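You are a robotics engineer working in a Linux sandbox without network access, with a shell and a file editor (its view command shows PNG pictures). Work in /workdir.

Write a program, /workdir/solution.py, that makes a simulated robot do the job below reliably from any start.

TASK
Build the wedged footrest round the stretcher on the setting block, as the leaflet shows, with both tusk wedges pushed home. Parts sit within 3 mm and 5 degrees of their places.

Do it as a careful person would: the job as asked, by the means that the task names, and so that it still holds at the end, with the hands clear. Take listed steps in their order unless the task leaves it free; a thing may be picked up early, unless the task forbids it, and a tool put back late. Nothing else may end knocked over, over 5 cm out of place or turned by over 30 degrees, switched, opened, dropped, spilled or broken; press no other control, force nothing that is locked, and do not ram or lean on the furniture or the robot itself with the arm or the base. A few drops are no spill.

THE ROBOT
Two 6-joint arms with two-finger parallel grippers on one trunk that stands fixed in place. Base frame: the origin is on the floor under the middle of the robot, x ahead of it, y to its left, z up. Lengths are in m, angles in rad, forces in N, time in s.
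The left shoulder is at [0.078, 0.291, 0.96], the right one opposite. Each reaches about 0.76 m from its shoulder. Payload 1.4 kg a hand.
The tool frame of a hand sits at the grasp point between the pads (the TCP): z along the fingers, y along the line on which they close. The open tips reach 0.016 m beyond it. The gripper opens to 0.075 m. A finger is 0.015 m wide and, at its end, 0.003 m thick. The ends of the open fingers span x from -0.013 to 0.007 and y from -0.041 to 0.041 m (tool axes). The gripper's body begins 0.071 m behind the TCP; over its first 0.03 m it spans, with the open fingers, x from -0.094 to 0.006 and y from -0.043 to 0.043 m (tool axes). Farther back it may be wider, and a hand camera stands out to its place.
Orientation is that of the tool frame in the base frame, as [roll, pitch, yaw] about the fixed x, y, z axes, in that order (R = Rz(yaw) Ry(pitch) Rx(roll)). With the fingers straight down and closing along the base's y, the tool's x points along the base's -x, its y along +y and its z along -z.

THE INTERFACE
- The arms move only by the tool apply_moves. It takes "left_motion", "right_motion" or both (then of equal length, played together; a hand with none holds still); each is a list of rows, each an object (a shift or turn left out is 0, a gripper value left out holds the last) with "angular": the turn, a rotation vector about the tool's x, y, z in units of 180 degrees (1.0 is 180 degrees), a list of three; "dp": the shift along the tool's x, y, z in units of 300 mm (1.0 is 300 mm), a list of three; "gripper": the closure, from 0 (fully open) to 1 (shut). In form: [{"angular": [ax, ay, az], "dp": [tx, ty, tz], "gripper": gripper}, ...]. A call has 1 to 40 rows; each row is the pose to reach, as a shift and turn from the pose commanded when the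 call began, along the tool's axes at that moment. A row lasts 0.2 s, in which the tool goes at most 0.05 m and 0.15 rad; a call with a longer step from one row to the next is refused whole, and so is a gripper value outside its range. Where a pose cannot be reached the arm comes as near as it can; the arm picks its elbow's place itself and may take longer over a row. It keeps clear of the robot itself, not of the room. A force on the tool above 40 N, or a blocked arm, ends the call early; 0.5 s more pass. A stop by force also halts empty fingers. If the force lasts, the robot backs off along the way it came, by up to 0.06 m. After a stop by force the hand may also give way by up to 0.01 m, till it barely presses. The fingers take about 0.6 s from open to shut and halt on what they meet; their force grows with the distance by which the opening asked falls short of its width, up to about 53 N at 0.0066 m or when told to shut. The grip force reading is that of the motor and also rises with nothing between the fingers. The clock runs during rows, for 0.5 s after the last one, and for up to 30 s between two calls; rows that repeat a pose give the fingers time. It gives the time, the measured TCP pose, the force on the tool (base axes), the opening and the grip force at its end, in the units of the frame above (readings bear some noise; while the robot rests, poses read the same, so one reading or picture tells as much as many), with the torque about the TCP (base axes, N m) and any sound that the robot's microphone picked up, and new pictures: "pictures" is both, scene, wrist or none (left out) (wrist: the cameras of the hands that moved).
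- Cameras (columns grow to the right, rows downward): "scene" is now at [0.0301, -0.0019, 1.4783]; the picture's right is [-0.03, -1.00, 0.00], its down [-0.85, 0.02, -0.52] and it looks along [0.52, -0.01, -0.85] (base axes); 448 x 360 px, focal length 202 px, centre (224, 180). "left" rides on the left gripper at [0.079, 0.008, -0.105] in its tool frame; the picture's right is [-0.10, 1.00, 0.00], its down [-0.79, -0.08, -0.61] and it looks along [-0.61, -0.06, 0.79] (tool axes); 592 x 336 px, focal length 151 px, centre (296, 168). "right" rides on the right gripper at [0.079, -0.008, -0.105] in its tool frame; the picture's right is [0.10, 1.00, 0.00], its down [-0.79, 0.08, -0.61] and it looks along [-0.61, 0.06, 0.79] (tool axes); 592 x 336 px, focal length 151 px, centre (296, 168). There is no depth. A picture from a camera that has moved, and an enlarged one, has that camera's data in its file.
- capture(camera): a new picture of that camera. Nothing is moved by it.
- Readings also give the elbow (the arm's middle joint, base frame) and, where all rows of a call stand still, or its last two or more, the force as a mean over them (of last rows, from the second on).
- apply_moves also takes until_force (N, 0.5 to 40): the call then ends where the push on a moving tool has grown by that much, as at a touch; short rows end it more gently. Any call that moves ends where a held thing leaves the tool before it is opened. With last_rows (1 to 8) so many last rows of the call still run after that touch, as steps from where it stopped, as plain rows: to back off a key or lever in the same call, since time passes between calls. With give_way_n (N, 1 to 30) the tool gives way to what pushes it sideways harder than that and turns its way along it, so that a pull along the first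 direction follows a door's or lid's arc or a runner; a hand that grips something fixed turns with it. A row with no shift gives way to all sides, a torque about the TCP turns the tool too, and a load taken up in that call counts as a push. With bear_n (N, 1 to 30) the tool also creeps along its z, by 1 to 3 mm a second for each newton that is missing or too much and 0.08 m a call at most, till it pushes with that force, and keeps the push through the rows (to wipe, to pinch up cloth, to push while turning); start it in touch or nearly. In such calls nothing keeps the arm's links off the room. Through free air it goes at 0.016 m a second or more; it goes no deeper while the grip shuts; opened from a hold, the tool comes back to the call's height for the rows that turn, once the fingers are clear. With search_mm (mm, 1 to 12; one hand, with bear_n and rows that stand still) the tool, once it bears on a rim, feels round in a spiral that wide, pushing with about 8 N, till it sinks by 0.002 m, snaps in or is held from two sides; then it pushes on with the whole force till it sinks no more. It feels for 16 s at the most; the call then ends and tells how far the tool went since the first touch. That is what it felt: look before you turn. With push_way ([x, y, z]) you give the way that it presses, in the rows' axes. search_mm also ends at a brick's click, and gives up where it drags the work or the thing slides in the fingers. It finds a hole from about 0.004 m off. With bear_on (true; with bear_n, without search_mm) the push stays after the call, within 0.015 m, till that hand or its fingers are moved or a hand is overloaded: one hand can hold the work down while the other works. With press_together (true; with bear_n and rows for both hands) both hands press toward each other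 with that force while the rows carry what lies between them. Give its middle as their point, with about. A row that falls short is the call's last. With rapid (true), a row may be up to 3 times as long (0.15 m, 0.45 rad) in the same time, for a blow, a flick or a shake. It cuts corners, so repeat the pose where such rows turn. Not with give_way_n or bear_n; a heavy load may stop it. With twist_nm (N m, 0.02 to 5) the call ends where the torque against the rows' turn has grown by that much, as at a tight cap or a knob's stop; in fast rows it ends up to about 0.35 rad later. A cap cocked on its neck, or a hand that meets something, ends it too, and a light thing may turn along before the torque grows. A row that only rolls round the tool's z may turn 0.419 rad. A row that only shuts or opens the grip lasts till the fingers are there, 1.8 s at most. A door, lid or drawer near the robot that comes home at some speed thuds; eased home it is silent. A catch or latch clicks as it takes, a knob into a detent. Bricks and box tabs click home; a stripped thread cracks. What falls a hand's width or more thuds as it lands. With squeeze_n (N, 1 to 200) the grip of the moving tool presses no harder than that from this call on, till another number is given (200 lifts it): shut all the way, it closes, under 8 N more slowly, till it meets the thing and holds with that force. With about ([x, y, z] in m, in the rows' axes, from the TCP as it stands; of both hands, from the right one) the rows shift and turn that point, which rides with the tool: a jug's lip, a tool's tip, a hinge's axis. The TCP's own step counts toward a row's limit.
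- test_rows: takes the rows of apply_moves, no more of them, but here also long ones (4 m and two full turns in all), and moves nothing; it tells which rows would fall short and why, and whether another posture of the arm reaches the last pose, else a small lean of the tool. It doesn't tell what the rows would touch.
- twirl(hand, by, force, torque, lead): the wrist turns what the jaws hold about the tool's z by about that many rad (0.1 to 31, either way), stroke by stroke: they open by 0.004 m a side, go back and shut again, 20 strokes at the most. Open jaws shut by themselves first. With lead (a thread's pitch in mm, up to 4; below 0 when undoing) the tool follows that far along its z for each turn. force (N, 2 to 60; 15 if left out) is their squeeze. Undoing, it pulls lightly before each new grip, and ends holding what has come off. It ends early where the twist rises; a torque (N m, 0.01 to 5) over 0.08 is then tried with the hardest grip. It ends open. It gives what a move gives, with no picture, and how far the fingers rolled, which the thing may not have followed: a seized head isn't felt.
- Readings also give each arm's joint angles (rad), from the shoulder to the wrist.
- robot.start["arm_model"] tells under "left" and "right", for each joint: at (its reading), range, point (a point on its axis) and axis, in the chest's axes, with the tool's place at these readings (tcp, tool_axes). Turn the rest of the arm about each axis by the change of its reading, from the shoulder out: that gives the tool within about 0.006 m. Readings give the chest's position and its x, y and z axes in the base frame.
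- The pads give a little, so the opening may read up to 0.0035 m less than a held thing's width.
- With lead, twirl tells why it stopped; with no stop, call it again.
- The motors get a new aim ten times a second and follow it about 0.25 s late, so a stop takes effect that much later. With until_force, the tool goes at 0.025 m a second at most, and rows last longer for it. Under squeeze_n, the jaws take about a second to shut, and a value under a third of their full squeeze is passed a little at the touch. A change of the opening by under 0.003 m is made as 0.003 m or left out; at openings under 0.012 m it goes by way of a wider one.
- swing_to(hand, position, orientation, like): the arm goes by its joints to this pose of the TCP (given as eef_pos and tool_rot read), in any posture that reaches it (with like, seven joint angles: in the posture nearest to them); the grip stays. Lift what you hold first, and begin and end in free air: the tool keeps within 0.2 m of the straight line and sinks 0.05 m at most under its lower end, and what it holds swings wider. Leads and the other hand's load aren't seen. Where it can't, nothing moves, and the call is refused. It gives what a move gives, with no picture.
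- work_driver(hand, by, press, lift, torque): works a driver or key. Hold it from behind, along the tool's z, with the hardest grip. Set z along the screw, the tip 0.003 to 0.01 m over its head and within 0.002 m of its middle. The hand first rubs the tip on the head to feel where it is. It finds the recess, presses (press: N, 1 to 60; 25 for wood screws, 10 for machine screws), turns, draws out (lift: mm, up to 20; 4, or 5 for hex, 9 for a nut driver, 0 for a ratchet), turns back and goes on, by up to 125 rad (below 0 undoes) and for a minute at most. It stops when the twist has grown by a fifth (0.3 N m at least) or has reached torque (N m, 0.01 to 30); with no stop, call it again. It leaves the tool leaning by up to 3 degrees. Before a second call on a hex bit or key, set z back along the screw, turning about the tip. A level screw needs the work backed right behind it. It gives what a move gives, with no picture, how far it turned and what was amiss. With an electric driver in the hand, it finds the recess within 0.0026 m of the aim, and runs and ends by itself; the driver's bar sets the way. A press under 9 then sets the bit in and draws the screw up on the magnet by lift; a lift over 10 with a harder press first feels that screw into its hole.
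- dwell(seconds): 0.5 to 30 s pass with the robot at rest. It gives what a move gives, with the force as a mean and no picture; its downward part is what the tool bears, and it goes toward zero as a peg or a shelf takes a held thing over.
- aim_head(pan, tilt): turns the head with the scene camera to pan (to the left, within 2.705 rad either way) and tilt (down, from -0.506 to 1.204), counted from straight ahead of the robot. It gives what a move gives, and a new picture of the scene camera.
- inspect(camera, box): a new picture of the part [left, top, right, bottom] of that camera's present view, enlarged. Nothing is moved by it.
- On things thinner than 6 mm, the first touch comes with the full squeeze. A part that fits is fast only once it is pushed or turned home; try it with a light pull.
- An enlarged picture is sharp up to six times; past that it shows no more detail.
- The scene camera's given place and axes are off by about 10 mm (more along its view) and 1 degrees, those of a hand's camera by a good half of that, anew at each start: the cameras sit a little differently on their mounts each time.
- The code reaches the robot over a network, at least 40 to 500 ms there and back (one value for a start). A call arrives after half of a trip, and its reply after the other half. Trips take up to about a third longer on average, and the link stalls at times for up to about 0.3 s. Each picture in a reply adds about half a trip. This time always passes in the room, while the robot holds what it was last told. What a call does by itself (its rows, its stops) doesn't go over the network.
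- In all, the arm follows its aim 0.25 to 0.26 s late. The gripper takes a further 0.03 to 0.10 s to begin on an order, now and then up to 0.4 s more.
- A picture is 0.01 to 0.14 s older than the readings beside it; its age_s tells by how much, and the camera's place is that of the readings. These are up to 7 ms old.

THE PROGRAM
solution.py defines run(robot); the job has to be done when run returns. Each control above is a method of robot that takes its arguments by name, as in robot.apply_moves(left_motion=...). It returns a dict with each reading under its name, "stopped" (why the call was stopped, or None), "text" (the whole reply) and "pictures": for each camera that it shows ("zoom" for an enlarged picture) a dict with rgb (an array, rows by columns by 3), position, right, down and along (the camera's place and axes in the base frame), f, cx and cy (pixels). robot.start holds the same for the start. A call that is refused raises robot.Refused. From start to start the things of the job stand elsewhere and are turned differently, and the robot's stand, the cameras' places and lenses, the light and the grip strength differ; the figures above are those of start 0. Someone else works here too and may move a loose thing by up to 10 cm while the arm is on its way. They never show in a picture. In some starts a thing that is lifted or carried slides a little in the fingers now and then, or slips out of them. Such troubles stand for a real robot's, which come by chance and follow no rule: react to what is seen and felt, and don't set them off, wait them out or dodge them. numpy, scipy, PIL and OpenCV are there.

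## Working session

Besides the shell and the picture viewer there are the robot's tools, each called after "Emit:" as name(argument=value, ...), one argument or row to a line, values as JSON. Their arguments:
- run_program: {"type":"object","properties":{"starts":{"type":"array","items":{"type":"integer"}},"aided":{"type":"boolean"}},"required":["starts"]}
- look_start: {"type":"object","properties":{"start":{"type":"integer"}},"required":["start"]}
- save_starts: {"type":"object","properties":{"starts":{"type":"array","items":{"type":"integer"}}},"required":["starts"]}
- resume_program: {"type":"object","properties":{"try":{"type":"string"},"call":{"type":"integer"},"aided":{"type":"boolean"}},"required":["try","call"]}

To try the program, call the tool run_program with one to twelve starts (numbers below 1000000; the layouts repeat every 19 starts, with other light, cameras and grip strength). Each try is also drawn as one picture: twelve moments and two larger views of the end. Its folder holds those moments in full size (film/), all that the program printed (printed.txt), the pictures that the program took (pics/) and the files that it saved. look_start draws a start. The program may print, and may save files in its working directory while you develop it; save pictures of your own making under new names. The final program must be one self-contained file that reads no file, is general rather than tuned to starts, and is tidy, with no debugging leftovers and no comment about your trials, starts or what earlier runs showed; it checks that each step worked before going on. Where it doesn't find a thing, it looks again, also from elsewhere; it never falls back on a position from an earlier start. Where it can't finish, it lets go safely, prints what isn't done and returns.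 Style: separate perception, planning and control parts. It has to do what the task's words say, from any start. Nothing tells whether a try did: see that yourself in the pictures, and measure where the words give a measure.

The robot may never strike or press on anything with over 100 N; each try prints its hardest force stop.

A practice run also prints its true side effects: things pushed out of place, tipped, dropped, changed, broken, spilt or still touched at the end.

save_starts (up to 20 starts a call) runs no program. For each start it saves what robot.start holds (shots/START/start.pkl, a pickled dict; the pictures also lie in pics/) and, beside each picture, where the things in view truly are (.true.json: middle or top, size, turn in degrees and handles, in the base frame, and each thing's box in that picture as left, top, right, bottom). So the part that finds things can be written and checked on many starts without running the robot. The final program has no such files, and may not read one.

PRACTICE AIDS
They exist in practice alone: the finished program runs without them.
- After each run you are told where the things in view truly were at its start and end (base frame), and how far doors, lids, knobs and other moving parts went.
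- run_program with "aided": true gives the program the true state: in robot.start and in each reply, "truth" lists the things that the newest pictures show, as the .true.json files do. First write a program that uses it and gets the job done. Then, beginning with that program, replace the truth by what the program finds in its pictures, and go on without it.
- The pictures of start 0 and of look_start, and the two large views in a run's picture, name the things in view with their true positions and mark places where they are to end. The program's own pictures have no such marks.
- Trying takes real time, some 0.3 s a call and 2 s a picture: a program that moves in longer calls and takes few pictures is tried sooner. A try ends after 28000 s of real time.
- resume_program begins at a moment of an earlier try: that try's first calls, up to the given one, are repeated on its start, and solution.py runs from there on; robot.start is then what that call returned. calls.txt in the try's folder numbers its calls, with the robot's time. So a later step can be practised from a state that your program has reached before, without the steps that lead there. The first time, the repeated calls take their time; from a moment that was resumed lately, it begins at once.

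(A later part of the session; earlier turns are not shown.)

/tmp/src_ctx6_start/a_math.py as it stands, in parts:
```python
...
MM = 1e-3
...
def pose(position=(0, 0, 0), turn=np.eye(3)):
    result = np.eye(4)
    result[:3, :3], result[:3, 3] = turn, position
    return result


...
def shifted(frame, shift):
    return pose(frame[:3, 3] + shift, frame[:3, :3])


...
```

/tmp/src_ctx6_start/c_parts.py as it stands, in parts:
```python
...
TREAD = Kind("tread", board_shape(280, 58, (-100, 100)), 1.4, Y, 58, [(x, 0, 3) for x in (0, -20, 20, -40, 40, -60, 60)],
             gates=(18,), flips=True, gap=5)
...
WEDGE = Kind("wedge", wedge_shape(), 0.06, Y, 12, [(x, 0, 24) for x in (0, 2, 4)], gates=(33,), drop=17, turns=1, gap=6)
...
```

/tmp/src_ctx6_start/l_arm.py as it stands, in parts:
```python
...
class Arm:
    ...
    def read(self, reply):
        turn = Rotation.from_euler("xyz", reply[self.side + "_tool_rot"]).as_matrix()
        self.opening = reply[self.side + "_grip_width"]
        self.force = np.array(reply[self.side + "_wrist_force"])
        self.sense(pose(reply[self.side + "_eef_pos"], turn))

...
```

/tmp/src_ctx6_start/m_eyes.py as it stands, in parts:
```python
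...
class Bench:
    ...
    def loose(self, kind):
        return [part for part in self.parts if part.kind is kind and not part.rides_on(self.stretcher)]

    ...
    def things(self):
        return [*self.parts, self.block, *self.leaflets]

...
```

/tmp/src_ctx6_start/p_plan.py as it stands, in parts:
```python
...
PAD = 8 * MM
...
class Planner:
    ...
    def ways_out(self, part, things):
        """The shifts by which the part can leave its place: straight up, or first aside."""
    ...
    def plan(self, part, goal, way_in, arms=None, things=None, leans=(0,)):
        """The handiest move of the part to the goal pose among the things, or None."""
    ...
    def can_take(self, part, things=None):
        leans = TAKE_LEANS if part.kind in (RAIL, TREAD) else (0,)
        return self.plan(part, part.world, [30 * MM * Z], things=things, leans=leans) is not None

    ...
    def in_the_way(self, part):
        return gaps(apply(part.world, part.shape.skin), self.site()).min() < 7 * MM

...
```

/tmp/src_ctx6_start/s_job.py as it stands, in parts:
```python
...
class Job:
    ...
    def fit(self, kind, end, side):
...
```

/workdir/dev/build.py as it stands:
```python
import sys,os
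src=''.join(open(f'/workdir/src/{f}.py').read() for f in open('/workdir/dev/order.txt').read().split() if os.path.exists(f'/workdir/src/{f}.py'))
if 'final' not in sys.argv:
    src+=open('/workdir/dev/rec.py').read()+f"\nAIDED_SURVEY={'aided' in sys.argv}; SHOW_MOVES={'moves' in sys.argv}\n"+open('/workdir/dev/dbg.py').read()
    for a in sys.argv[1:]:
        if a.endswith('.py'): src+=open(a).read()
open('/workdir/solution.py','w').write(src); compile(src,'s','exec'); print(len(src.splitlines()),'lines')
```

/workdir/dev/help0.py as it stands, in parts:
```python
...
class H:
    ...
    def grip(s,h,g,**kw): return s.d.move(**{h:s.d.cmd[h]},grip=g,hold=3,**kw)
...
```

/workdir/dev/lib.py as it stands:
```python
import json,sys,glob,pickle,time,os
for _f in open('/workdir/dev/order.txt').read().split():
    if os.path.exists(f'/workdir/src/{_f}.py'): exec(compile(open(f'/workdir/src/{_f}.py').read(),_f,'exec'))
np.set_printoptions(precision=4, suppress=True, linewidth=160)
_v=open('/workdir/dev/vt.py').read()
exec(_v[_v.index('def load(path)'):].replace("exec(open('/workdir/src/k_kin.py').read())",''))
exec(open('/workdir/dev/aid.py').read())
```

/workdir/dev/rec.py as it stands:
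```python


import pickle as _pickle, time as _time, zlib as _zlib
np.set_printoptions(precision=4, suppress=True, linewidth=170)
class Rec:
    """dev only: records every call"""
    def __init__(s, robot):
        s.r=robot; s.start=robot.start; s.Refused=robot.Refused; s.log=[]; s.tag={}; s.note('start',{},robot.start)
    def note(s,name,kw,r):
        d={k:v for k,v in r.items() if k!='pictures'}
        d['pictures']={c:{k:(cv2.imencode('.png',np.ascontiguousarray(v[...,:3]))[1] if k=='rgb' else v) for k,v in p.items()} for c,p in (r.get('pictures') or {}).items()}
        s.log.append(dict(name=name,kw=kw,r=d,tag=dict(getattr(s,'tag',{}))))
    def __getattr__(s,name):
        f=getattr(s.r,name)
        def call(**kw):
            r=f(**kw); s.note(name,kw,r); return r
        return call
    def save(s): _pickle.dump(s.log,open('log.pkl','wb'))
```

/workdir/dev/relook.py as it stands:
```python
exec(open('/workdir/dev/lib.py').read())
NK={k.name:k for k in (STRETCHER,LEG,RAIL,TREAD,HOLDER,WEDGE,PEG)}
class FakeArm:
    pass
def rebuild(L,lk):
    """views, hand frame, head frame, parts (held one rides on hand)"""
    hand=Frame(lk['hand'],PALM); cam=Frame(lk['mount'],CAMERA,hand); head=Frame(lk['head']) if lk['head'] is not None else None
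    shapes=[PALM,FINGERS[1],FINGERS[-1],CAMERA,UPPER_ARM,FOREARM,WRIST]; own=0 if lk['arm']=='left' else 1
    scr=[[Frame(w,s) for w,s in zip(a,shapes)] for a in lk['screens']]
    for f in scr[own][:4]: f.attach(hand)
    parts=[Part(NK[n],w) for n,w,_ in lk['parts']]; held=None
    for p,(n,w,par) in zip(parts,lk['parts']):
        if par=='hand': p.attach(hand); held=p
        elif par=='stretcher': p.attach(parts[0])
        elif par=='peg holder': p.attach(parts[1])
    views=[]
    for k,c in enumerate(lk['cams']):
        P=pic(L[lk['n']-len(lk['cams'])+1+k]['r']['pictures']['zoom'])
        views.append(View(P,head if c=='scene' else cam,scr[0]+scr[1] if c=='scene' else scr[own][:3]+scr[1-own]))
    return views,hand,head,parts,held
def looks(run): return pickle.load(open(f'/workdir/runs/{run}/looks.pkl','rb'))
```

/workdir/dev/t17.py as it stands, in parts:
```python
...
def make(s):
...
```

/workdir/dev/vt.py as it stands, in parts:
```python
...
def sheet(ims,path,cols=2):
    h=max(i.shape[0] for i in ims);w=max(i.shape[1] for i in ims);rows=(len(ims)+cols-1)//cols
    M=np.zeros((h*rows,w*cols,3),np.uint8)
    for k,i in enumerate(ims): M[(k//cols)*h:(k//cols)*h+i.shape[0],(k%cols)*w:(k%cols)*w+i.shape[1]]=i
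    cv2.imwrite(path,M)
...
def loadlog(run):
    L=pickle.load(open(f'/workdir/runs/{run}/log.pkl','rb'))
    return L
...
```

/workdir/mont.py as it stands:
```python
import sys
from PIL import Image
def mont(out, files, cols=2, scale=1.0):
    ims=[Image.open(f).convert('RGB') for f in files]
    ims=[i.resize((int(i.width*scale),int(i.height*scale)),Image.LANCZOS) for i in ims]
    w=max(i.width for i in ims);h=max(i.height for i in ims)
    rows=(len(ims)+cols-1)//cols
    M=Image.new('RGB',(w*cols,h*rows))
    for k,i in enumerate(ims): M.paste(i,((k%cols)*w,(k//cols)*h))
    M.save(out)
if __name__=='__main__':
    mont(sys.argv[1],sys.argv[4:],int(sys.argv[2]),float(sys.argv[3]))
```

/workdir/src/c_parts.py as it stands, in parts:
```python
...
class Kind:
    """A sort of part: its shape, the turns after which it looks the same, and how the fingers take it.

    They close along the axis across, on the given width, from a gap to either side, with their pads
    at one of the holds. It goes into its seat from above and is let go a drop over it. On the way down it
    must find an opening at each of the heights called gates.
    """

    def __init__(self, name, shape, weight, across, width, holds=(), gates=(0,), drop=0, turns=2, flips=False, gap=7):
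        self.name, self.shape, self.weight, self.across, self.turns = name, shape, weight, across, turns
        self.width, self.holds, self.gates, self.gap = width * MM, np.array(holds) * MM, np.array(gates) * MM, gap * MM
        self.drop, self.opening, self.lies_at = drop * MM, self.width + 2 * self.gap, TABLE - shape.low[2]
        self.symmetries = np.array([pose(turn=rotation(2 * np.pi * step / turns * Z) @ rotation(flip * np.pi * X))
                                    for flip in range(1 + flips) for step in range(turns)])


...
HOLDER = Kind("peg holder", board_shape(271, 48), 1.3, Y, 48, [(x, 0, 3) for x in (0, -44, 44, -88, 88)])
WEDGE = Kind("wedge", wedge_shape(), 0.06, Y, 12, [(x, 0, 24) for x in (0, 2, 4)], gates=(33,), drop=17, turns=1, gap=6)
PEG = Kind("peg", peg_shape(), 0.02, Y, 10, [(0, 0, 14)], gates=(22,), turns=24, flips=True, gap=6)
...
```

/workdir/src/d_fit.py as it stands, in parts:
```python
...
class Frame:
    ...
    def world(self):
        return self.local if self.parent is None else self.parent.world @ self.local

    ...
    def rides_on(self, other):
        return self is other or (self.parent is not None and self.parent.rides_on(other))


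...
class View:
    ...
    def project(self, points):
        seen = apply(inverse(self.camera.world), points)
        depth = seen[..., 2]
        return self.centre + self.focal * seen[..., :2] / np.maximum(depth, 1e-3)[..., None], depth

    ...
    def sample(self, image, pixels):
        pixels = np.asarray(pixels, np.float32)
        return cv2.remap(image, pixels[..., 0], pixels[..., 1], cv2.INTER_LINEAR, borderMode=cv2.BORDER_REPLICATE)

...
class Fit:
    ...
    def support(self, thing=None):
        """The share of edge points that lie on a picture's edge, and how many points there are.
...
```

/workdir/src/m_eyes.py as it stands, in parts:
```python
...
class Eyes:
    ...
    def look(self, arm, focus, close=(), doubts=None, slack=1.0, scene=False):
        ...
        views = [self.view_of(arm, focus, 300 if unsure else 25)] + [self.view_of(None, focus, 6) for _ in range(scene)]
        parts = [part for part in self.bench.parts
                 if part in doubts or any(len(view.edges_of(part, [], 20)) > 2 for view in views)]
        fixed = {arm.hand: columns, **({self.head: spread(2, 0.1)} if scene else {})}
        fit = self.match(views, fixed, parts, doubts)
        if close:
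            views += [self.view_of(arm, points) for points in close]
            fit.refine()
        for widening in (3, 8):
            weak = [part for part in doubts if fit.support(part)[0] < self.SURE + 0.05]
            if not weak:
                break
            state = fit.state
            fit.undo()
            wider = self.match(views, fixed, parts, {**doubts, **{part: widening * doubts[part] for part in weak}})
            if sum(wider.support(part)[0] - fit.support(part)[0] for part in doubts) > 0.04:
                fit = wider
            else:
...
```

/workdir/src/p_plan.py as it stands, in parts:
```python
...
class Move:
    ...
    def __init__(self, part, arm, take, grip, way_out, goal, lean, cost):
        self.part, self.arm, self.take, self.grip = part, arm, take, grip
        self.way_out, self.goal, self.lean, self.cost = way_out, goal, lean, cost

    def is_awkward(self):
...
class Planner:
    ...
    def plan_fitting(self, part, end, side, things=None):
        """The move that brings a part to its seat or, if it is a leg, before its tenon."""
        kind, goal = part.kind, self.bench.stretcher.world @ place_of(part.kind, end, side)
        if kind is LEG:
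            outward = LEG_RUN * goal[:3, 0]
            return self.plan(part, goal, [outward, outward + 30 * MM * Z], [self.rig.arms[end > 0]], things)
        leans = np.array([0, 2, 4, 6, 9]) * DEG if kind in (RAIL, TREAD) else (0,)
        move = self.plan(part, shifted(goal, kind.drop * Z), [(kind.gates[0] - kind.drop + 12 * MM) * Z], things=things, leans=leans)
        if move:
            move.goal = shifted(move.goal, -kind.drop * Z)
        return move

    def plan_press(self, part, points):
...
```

```bash
cd /workdir; python3 - <<'E'
def sub(p,*pairs):
    p='src/'+p+'.py'; s=open(p).read()
    for a,b in zip(pairs[::2],pairs[1::2]):
        assert s.count(a)==1,(p,a,s.count(a))
        s=s.replace(a,b)
    open(p,'w').write(s)
open('dev/sub.py','w').write('''def sub(p,*pairs):
    p='/workdir/'+(p if '/' in p else 'src/'+p)+'.py'; s=open(p).read()
    for a,b in zip(pairs[::2],pairs[1::2]):
        assert s.count(a)==1,(p,a,s.count(a))
        s=s.replace(a,b)
    open(p,'w').write(s)
''')
sub('c_parts',
'''It goes into its seat from above and is let go a drop over it. On the way down it
    must find an opening at each of the heights called gates.''',
'''It goes into its seat from above and must find an opening at each of the heights
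    called gates. If the hand has no room down there, it lets go at one of the heights called drops.''',
'drop=0, turns=2','drops=(0,), turns=2',
'self.drop, self.opening, self.lies_at = drop * MM,','self.drops, self.opening, self.lies_at = np.array(drops) * MM,',
'[(x, 0, 24) for x in (0, 2, 4)], gates=(33,), drop=17,','[(x, 0, z) for z in (24, 28) for x in (0, 2, 4, 6)], gates=(33,),\n             drops=(0, 5, 10, 17),')
sub('p_plan',
'''        self.way_out, self.goal, self.lean, self.cost = way_out, goal, lean, cost
''','''        self.way_out, self.goal, self.lean, self.cost, self.drop = way_out, goal, lean, cost, 0.0
''',
'''        move = self.plan(part, shifted(goal, kind.drop * Z), [(kind.gates[0] - kind.drop + 12 * MM) * Z], things=things, leans=leans)
        if move:
            move.goal = shifted(move.goal, -kind.drop * Z)
        return move
''','''        for drop in kind.drops:
            move = self.plan(part, shifted(goal, drop * Z), [(kind.gates[0] - drop + 12 * MM) * Z], things=things, leans=leans)
            if move:
                move.goal, move.drop, move.cost = shifted(move.goal, -drop * Z), drop, move.cost + 100 * drop
                return move
        return None
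''')
sub('m_eyes',
'''        for widening in (3, 8):
            weak = [part for part in doubts if fit.support(part)[0] < self.SURE + 0.05]''',
'''        for widening, enough in ((1.6, 0.95), (3, 0.92), (8, 0.87), (20, self.SURE)):
            weak = [part for part in doubts if fit.support(part)[0] < enough]''')
E
cat dev/t17.py; cat dev/t16.py | head -30
```

```text
import json,pickle,time,sys
exec(open('/workdir/solution.py').read())
def layout(s):
    t=json.load(open(f'/workdir/shots/{s}/pics/000_scene.true.json'))['things']
    for h in ('left','right'):
        for x in json.load(open(f'/workdir/shots/{s}/pics/000_{h}.true.json'))['things']:
            if not any(x['centre']==y['centre'] for y in t): t.append(x)
    return t
class Fake:
    def __init__(s,st): s.start=st; s.log=[0]
class FakeTable(TableMap):
    def __init__(s,st):
        P=s.points(0)-st[:3,3]; ok=(P[...,0]>-0.27)&(P[...,0]<0.3)&(P[...,1]>-0.52)&(P[...,1]<0.47)
        s.bare=cv2.distanceTransform(ok.astype(np.uint8),cv2.DIST_L2,3)*s.CELL
def make(s):
    _G['rec']=F=Fake(pickle.load(open(f'/workdir/shots/{s}/start.pkl','rb'))); J=Job(F); b=J.bench; T=layout(s); used=[]
    P=lambda t:upright(t['centre'],t['yaw']*DEG)
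    for p in b.parts:
        if p.parent is None:
            c=[t for t in T if KINDS.get(t['name']) is p.kind and t not in used]
            if c: p.local=P(c[0]); used.append(c[0])
            else:
                a,c=[P(t) for t in T if t['name']=='tusk wedge']; p.local=upright(np.r_[(a[:2,3]+c[:2,3])/2-0.0028*a[:2,0],0.749],yaw_of(a))
    st=b.block.local=b.stretcher.world; b.table=FakeTable(st)
    b.leaflets=[Frame(upright((st[0,3]+0.16,st[1,3],0.74),0),Shape(grain=100).add_solid([(x,y,z) for x,z in ((0,0),(95,275),(200,275),(200,0)) for y in (-250,250)]))]
    b.leaflets=[]
    if s<10:
        L=pickle.load(open(f'/workdir/runs/014_start{s+19}/log.pkl','rb')); D=lambda p:dict(p,rgb=cv2.imdecode(p['rgb'],1)); w=D(L[6]['r']['pictures']['scene']); h=Frame(camera_pose(w))
        b.table=TableMap(View(w,h),[View(D(l['r']['pictures']['zoom']),h) for l in L[7:15]]); b.leaflets=b.table.find_leaflets(); b.table.mark_bare(b.parts)
    def put(arm,goal): m=J.m; print('   SHIFT',m.part.name,arm.side,'lean',round(np.linalg.norm(difference(m.take,m.grip)[3:])/DEG),np.round(m.way_out[-1]*1e3),_six(difference(goal,m.part.world))[[0,1,5]]); m.part.local=goal
    def pick(m): J.m=m
    J.skills.pick=pick; J.skills.put_down=put
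    return J
if __name__=='__main__':
  _G['quiet']=True
  for s in map(int,sys.argv[1:]):
    J=make(s); b=J.bench; st=b.stretcher; t0=time.time(); out=[]
    try:
        J.clear_site(); t1=time.time()-t0
        for seat in [SEATS[1],SEATS[0]]+SEATS[2:]:
            m=J.choose(*seat); t=m.part.world@m.grip; m.part.parent=None; m.part.local=m.goal; m.part.attach(st)
            out.append(f"{seat[0].name[0]}{m.arm.side[0].upper()}{np.arctan2(-t[2,0],-t[2,2])/DEG:.0f}"+(f'/L{np.linalg.norm(m.lean)/DEG:.0f}' if m.lean.any() else '')+(f'/T{np.linalg.norm(difference(m.take,m.grip)[3:])/DEG:.0f}' if np.abs(m.take-m.grip).max()>0.01 else '')+('*' if len(m.way_out)>1 else ''))
    except Trouble as e: out.append(str(e))
    print('layout',s,' '.join(out),f'{t1:.0f}s {time.time()-t0:.0f}s')
exec(open('/workdir/dev/lib.py').read())
class Fake:
    def __init__(s,st): s.start=st
def layout(s):
    t=json.load(open(f'/workdir/shots/{s}/pics/000_scene.true.json'))['things']
    for h in MOUNT:
        for x in json.load(open(f'/workdir/shots/{s}/pics/000_{h}.true.json'))['things']:
            if not any(x['centre']==y['centre'] for y in t): t.append(x)
    return t
if __name__=='__main__':
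  for s in range(19):
    t=layout(s); f=lambda n:' '.join(f"({x['centre'][0]*1e3:.0f},{x['centre'][1]*1e3:.0f},{x['yaw']:.0f})" for x in t if x['name']==n)
    print(s,'S',f('tenoned stretcher'),'L',f('leg board'),'R',f('notched rail'),'T',f('tread board'),'H',f('peg holder'),'W',f('tusk wedge'))
```

```bash
cd /workdir; python3 - <<'E'
exec(open('dev/sub.py').read())
sub('dev/t17',"""+('*' if len(m.way_out)>1 else ''))""","""+('*' if len(m.way_out)>1 else '')+(f'/D{m.drop*1e3:.0f}' if m.drop else '')+(f'@{(m.grip@pose(PAD*Z))[0,3]*1e3:.0f},{(m.grip@pose(PAD*Z))[2,3]*1e3:.0f}' if seat[0] is WEDGE else ''))""")
E
python3 dev/build.py; (timeout 500 python3 -u dev/t17.py 0 1 2 4 5 6 8 9 10 > /tmp/a.txt 2>&1 &) ; timeout 500 python3 -u dev/t17.py 11 12 13 14 15 16 17 18 3 > /tmp/b.txt 2>&1; sleep 20; cat /tmp/a.txt /tmp/b.txt; python3 dev/t16.py | sed -n '4p;8p'
```

```text
2057 lines
layout 0 lL20 lR30 wR-20@2,24 wL-10@2,24 rR50/L6 rR30 pR30 pL30 pR20 pL30 tL50/L4 tL40 1s 3s
layout 1 lL10 lR10 wR40@6,24 wL20/D17@4,28 rR40 rR20 pR20 pL10 pR10 pL10 tL20 tL10 1s 3s
[0] >> shift peg holder 
   SHIFT peg holder right lean 0 [ 0.  0. 30.] [ -6.   0. -12.]
layout 2 lL10 lR10 wL10@6,28 wL-0@4,24 rR40 rR20 pR10 pL-0 pL10 pL30 tL10 tL10 2s 4s
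[0] >> shift peg holder 
   SHIFT peg holder left lean 0 [ 0.  0. 30.] [0. 0. 4.]
layout 4 lL10 lR30 wR40@6,24 wL-0@4,24 rL50 rR40 pR30 pL20 pR20 pL10 tL40 tL20 1s 3s
layout 5 lL10 lR10 wR40@6,24 wL10@6,28 rR40 rR20 pR20 pL10 pR10 pL10 tL20 tL10 1s 3s
[0] >> shift peg holder 
   SHIFT peg holder left lean 0 [ 0.  0. 30.] [-6.  0. 20.]
layout 6 lL10 lR10 wR50@4,24 wL-20@2,28 rR20 rR10 pR10 pL10 pR10 pL10 tL30 tL20 3s 6s
layout 8 lL10 lR10 wR40@6,24 wL10@6,28 rR40 rR20/T12 pR20 pL20 pR10 pL10 tL40 tL30 1s 3s
[0] >> shift peg holder 
   SHIFT peg holder left lean 0 [ 0.  0. 30.] [  0.   0. -12.]
layout 9 lL20 lR10 wR-40@6,24 wR10@6,28 rR20 rR10 pR10 pL30 pR10 pR10 tL40 tL30 1s 3s
[0] >> shift peg holder 
   SHIFT peg holder left lean 0 [ 0.  0. 30.] [-6.  0. 20.]
layout 10 lL10 lR10 wR40@6,24 wL10@6,28 rR40 rR10 pR20 pL20 pR10 pL-0 tL30 tL20 1s 3s
layout 11 lL10 lR20 wR40@6,24 wL10@6,28 rR50 rR30 pR30 pL20 pR20 pL10 tL40 tL20 1s 3s
layout 12 lL40 lR20 wR40@6,24 wL-20@2,24 rR50/L6 rL40 pR30 pL30 pR20 pL20 tL50/L4 tL40 3s 5s
[0] >> shift peg holder 
   SHIFT peg holder left lean 0 [ 0.  0. 30.] [  0.   0. -12.]
layout 13 lL10 lR20 wR40@6,24 wL10@6,28 rR50 rR30 pR30 pL20 pR20 pL20 tL40 tL20 1s 3s
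layout 14 lL30 lR20 wR40@6,24 wL-10@2,24 rR50/L6 rR40 pR30 pL40 pR20 pL30 tR50/L2 tL40 5s 9s
layout 15 lL10 lR10 wR-10@2,24 wL-10@2,24 rR30 rR10 pR10 pL20 pR10 pR20 tL40 tL20 1s 3s
[0] >> shift rail 
   SHIFT rail right lean 6 [-117.  -25.   34.] [ 125. -100.    0.]
[0] >> shift peg holder 
   SHIFT peg holder left lean 0 [ 0.  0. 30.] [0. 0. 8.]
layout 16 lL20 lR10 wR40@6,24 wR10@6,28 rR20 rR10 pR10 pL30 pR-0 pL30 tR40 tL30 10s 13s
layout 17 lL20 lR40 wR50@4,24 wL-0@4,24 rL50/L6/T18 rR50 pL40 pL30 pL30 pL10 tL50/L2 tL30 1s 2s
layout 18 lL10 lR10 wR40@6,24 wL-0@4,24 rR20 rR10 pR-0 pL10 pL20 pL10 tL20 tL10 2s 5s
[0] >> shift rail 
   SHIFT rail right lean 18 [ 0.  0. 30.] [   0. -300.  -60.]
[0] >> shift peg holder 
[0] >> shift peg holder 
layout 3 lL50 lR20 wR10@6,28 there is no way to bring a wedge to its place 136s 147s
3 S (551,-150,-90) L (567,29,-94) (563,-381,-80) R (389,-435,59) (609,-158,101) T (481,113,-5) (500,250,6) H (407,-84,-82) W (391,24,-82) (424,-198,-82)
7 S (501,0,-90) L (452,230,-98) (555,-211,-98) R (446,-275,0) (519,-409,47) T (416,344,20) (528,112,5) H  W (382,-4,-101) (338,-223,-101)
```

```bash
cd /workdir; cat > /tmp/t.py <<'E'
exec(open('/workdir/dev/t17.py').read().split("if __name__")[0])
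J=make(7); b=J.bench; P=J.planner
tr=[p for p in b.loose(TREAD) if P.in_the_way(p)][0]
print([ (p.name,P.in_the_way(p)) for p in b.parts if p.parent is None])
for other in [None]+[p for p in b.parts if p.parent is None and p not in (tr,b.stretcher)]:
    th=[t for t in b.things() if other is None or not t.rides_on(other)]
    t0=time.time(); w=P.ways_out(tr,th); m=P.plan(tr,pose((0.35,0.2,0.749)),[30*MM*Z],things=th)
    print(other and (other.name,np.round(other.world[:2,3]*1e3)),[np.round(x[-1][:2]*1e3).tolist() for x in w],P.can_take(tr,th),m and (m.arm.side,m.take[:3,3]),round(time.time()-t0,1))
E
python3 /tmp/t.py; ls runs/016_start38/film; python3 mont.py v/a.png 2 1.3 shots/7/pics/000_scene.png shots/3/pics/000_scene.png
```

```text
[('stretcher', np.True_), ('peg holder', np.False_), ('leg', np.False_), ('rail', np.False_), ('tread', np.False_), ('leg', np.False_), ('rail', np.False_), ('tread', np.True_)]
None [[149.0, 13.0], [146.0, 76.0], [-209.0, -18.0]] False None 5.9
('peg holder', array([ 361., -111.])) [[149.0, 13.0], [146.0, 76.0], [-209.0, -18.0]] False None 4.8
('leg', array([452., 230.])) [[-7.0, 75.0], [27.0, 86.0], [-42.0, 80.0], [67.0, 80.0], [-80.0, 67.0], [149.0, 13.0], [146.0, 76.0], [-186.0, 59.0], [-209.0, -18.0]] True ('left', array([0.0373, 0.    , 0.0105])) 3.8
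('rail', array([ 446., -275.])) [[149.0, 13.0], [146.0, 76.0], [-209.0, -18.0]] False None 6.1
('tread', array([416., 344.])) [[149.0, 13.0], [146.0, 76.0], [-209.0, -18.0]] False None 6.0
('leg', array([ 555., -211.])) [[149.0, 13.0], [146.0, 76.0], [-209.0, -18.0]] False None 6.0
('rail', array([ 519., -409.])) [[149.0, 13.0], [146.0, 76.0], [-209.0, -18.0]] False None 5.8
00_0s.png
01_58s.png
02_86s.png
03_123s.png
04_177s.png
05_220s.png
06_303s.png
07_377s.png
08_519s.png
09_713s.png
10_796s.png
11_894s.png
```

```bash
cd /workdir; cat runs/01[356]*/dbg.txt | grep -E '^\[[0-9]+\] look' | grep -oE '[a-z]{3}:[01]\.[0-9]+/[0-9]+' | tr ':/' '  ' | awk '$3>=20{n++; if($2<0.75) print $1,$2,$3} END{print n}' | sort | paste -sd';' ; d=runs/016_start38; python3 mont.py v/b.png 2 1.0 $d/ov_0370.jpg; ls $d/ov_03[67]* $d/ov_04[0-4]*| xargs -n1 basename | paste -sd' '
```

```text
1360;tre 0.68 26;tre 0.70 224;tre 0.74 42;wed 0.69 85
ov_0365.jpg ov_0367.jpg ov_0370.jpg ov_0377.jpg ov_0400.jpg ov_0407.jpg ov_0410.jpg ov_0416.jpg ov_0428.jpg ov_0431.jpg ov_0434.jpg ov_0441.jpg ov_0444.jpg ov_0449.jpg
```

```bash
cd /workdir; d=runs/016_start38; python3 mont.py v/b.png 1 1.0 $d/ov_0370.jpg $d/ov_0434.jpg; grep -E '^\[(367|370|431|434)\]' $d/dbg.txt | cut -c1-200
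```

```text
[367] look r hand[ 0.1 -0.4 -0.3 -0.   0.2 -0.1] str:0.99/68 peg:1.00/264 leg:0.99/74 leg:0.98/65 rai:0.98/119 tre:1.00/67 peg:1.00/15 peg:1.00/15 peg:1.00/14 peg:1.00/11 wed:1.00/1 |   (0.8s)
[370] look r hand[ 0.3 -0.   0.1  0.1  0.1 -0.1] str:1.00/57 peg:1.00/428 leg:0.99/69 tre:1.00/29 leg:1.00/46 rai:0.97/29 tre:1.00/81 peg:0.96/18 peg:1.00/71 peg:1.00/68 peg:1.00/65 |   (1.4s)
[431] look r hand[-0.1 -0.4  0.1 -0.   0.1 -0.1] str:1.00/38 peg:1.00/183 leg:0.97/25 rai:0.98/36 leg:1.00/107 rai:1.00/97 tre:1.00/57 peg:1.00/11 peg:1.00/3 peg:1.00/14 wed:1.00/15 |   (0.7s)
[434] look r hand[-0.3 -0.  -0.2 -0.1  0.3 -0. ] str:0.95/70 peg:1.00/400 leg:0.69/8 tre:1.00/19 leg:0.94/65 rai:0.97/30 tre:1.00/56 peg:1.00/64 peg:1.00/17 wed:1.00/8 |   (1.3s)
```

View /workdir/v/b.png

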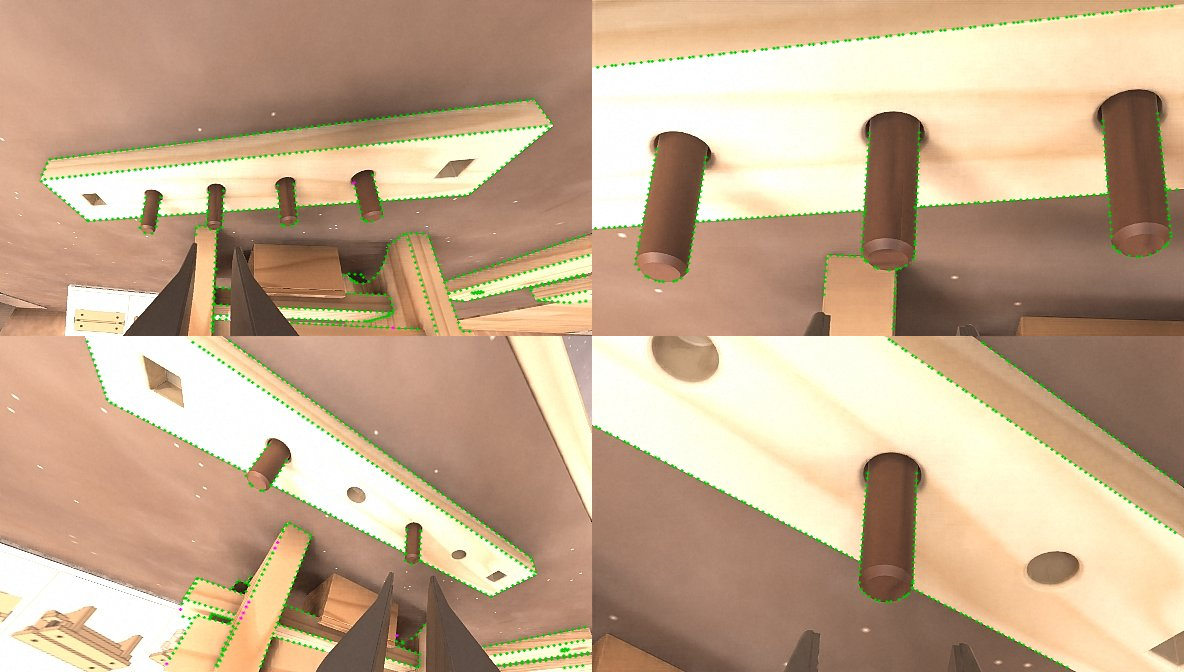

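```bash
cd /workdir; cat > /tmp/t.py <<'E'
exec(open('/workdir/dev/relook.py').read())
run='016_start38'; L=loadlog(run); K={k['n']:k for k in looks(run)}; ims=[]
for n in (370,434):
    views,hand,head,parts,held=rebuild(L,K[n]); H=parts[1].world
    for cx in (-111.5,111.5):
        g=np.arange(-15,15,0.1); pts=np.stack(np.broadcast_arrays(cx+g[None,:],-g[:,None],9.0),-1)*MM
        im=views[0].sample(views[0].rgb,views[0].project(pts@H[:3,:3].T+H[:3,3])[0])[...,::-1].copy()
        for v in (-10,-5,0,5,10):
            q=int((v+15)*10); im[q,::4]=(255,0,0); im[::4,q]=(255,0,0)
        ims.append(im)
sheet(ims,'/workdir/v/a.png',4)
E
python3 /tmp/t.py
```

```text
(no output)
```

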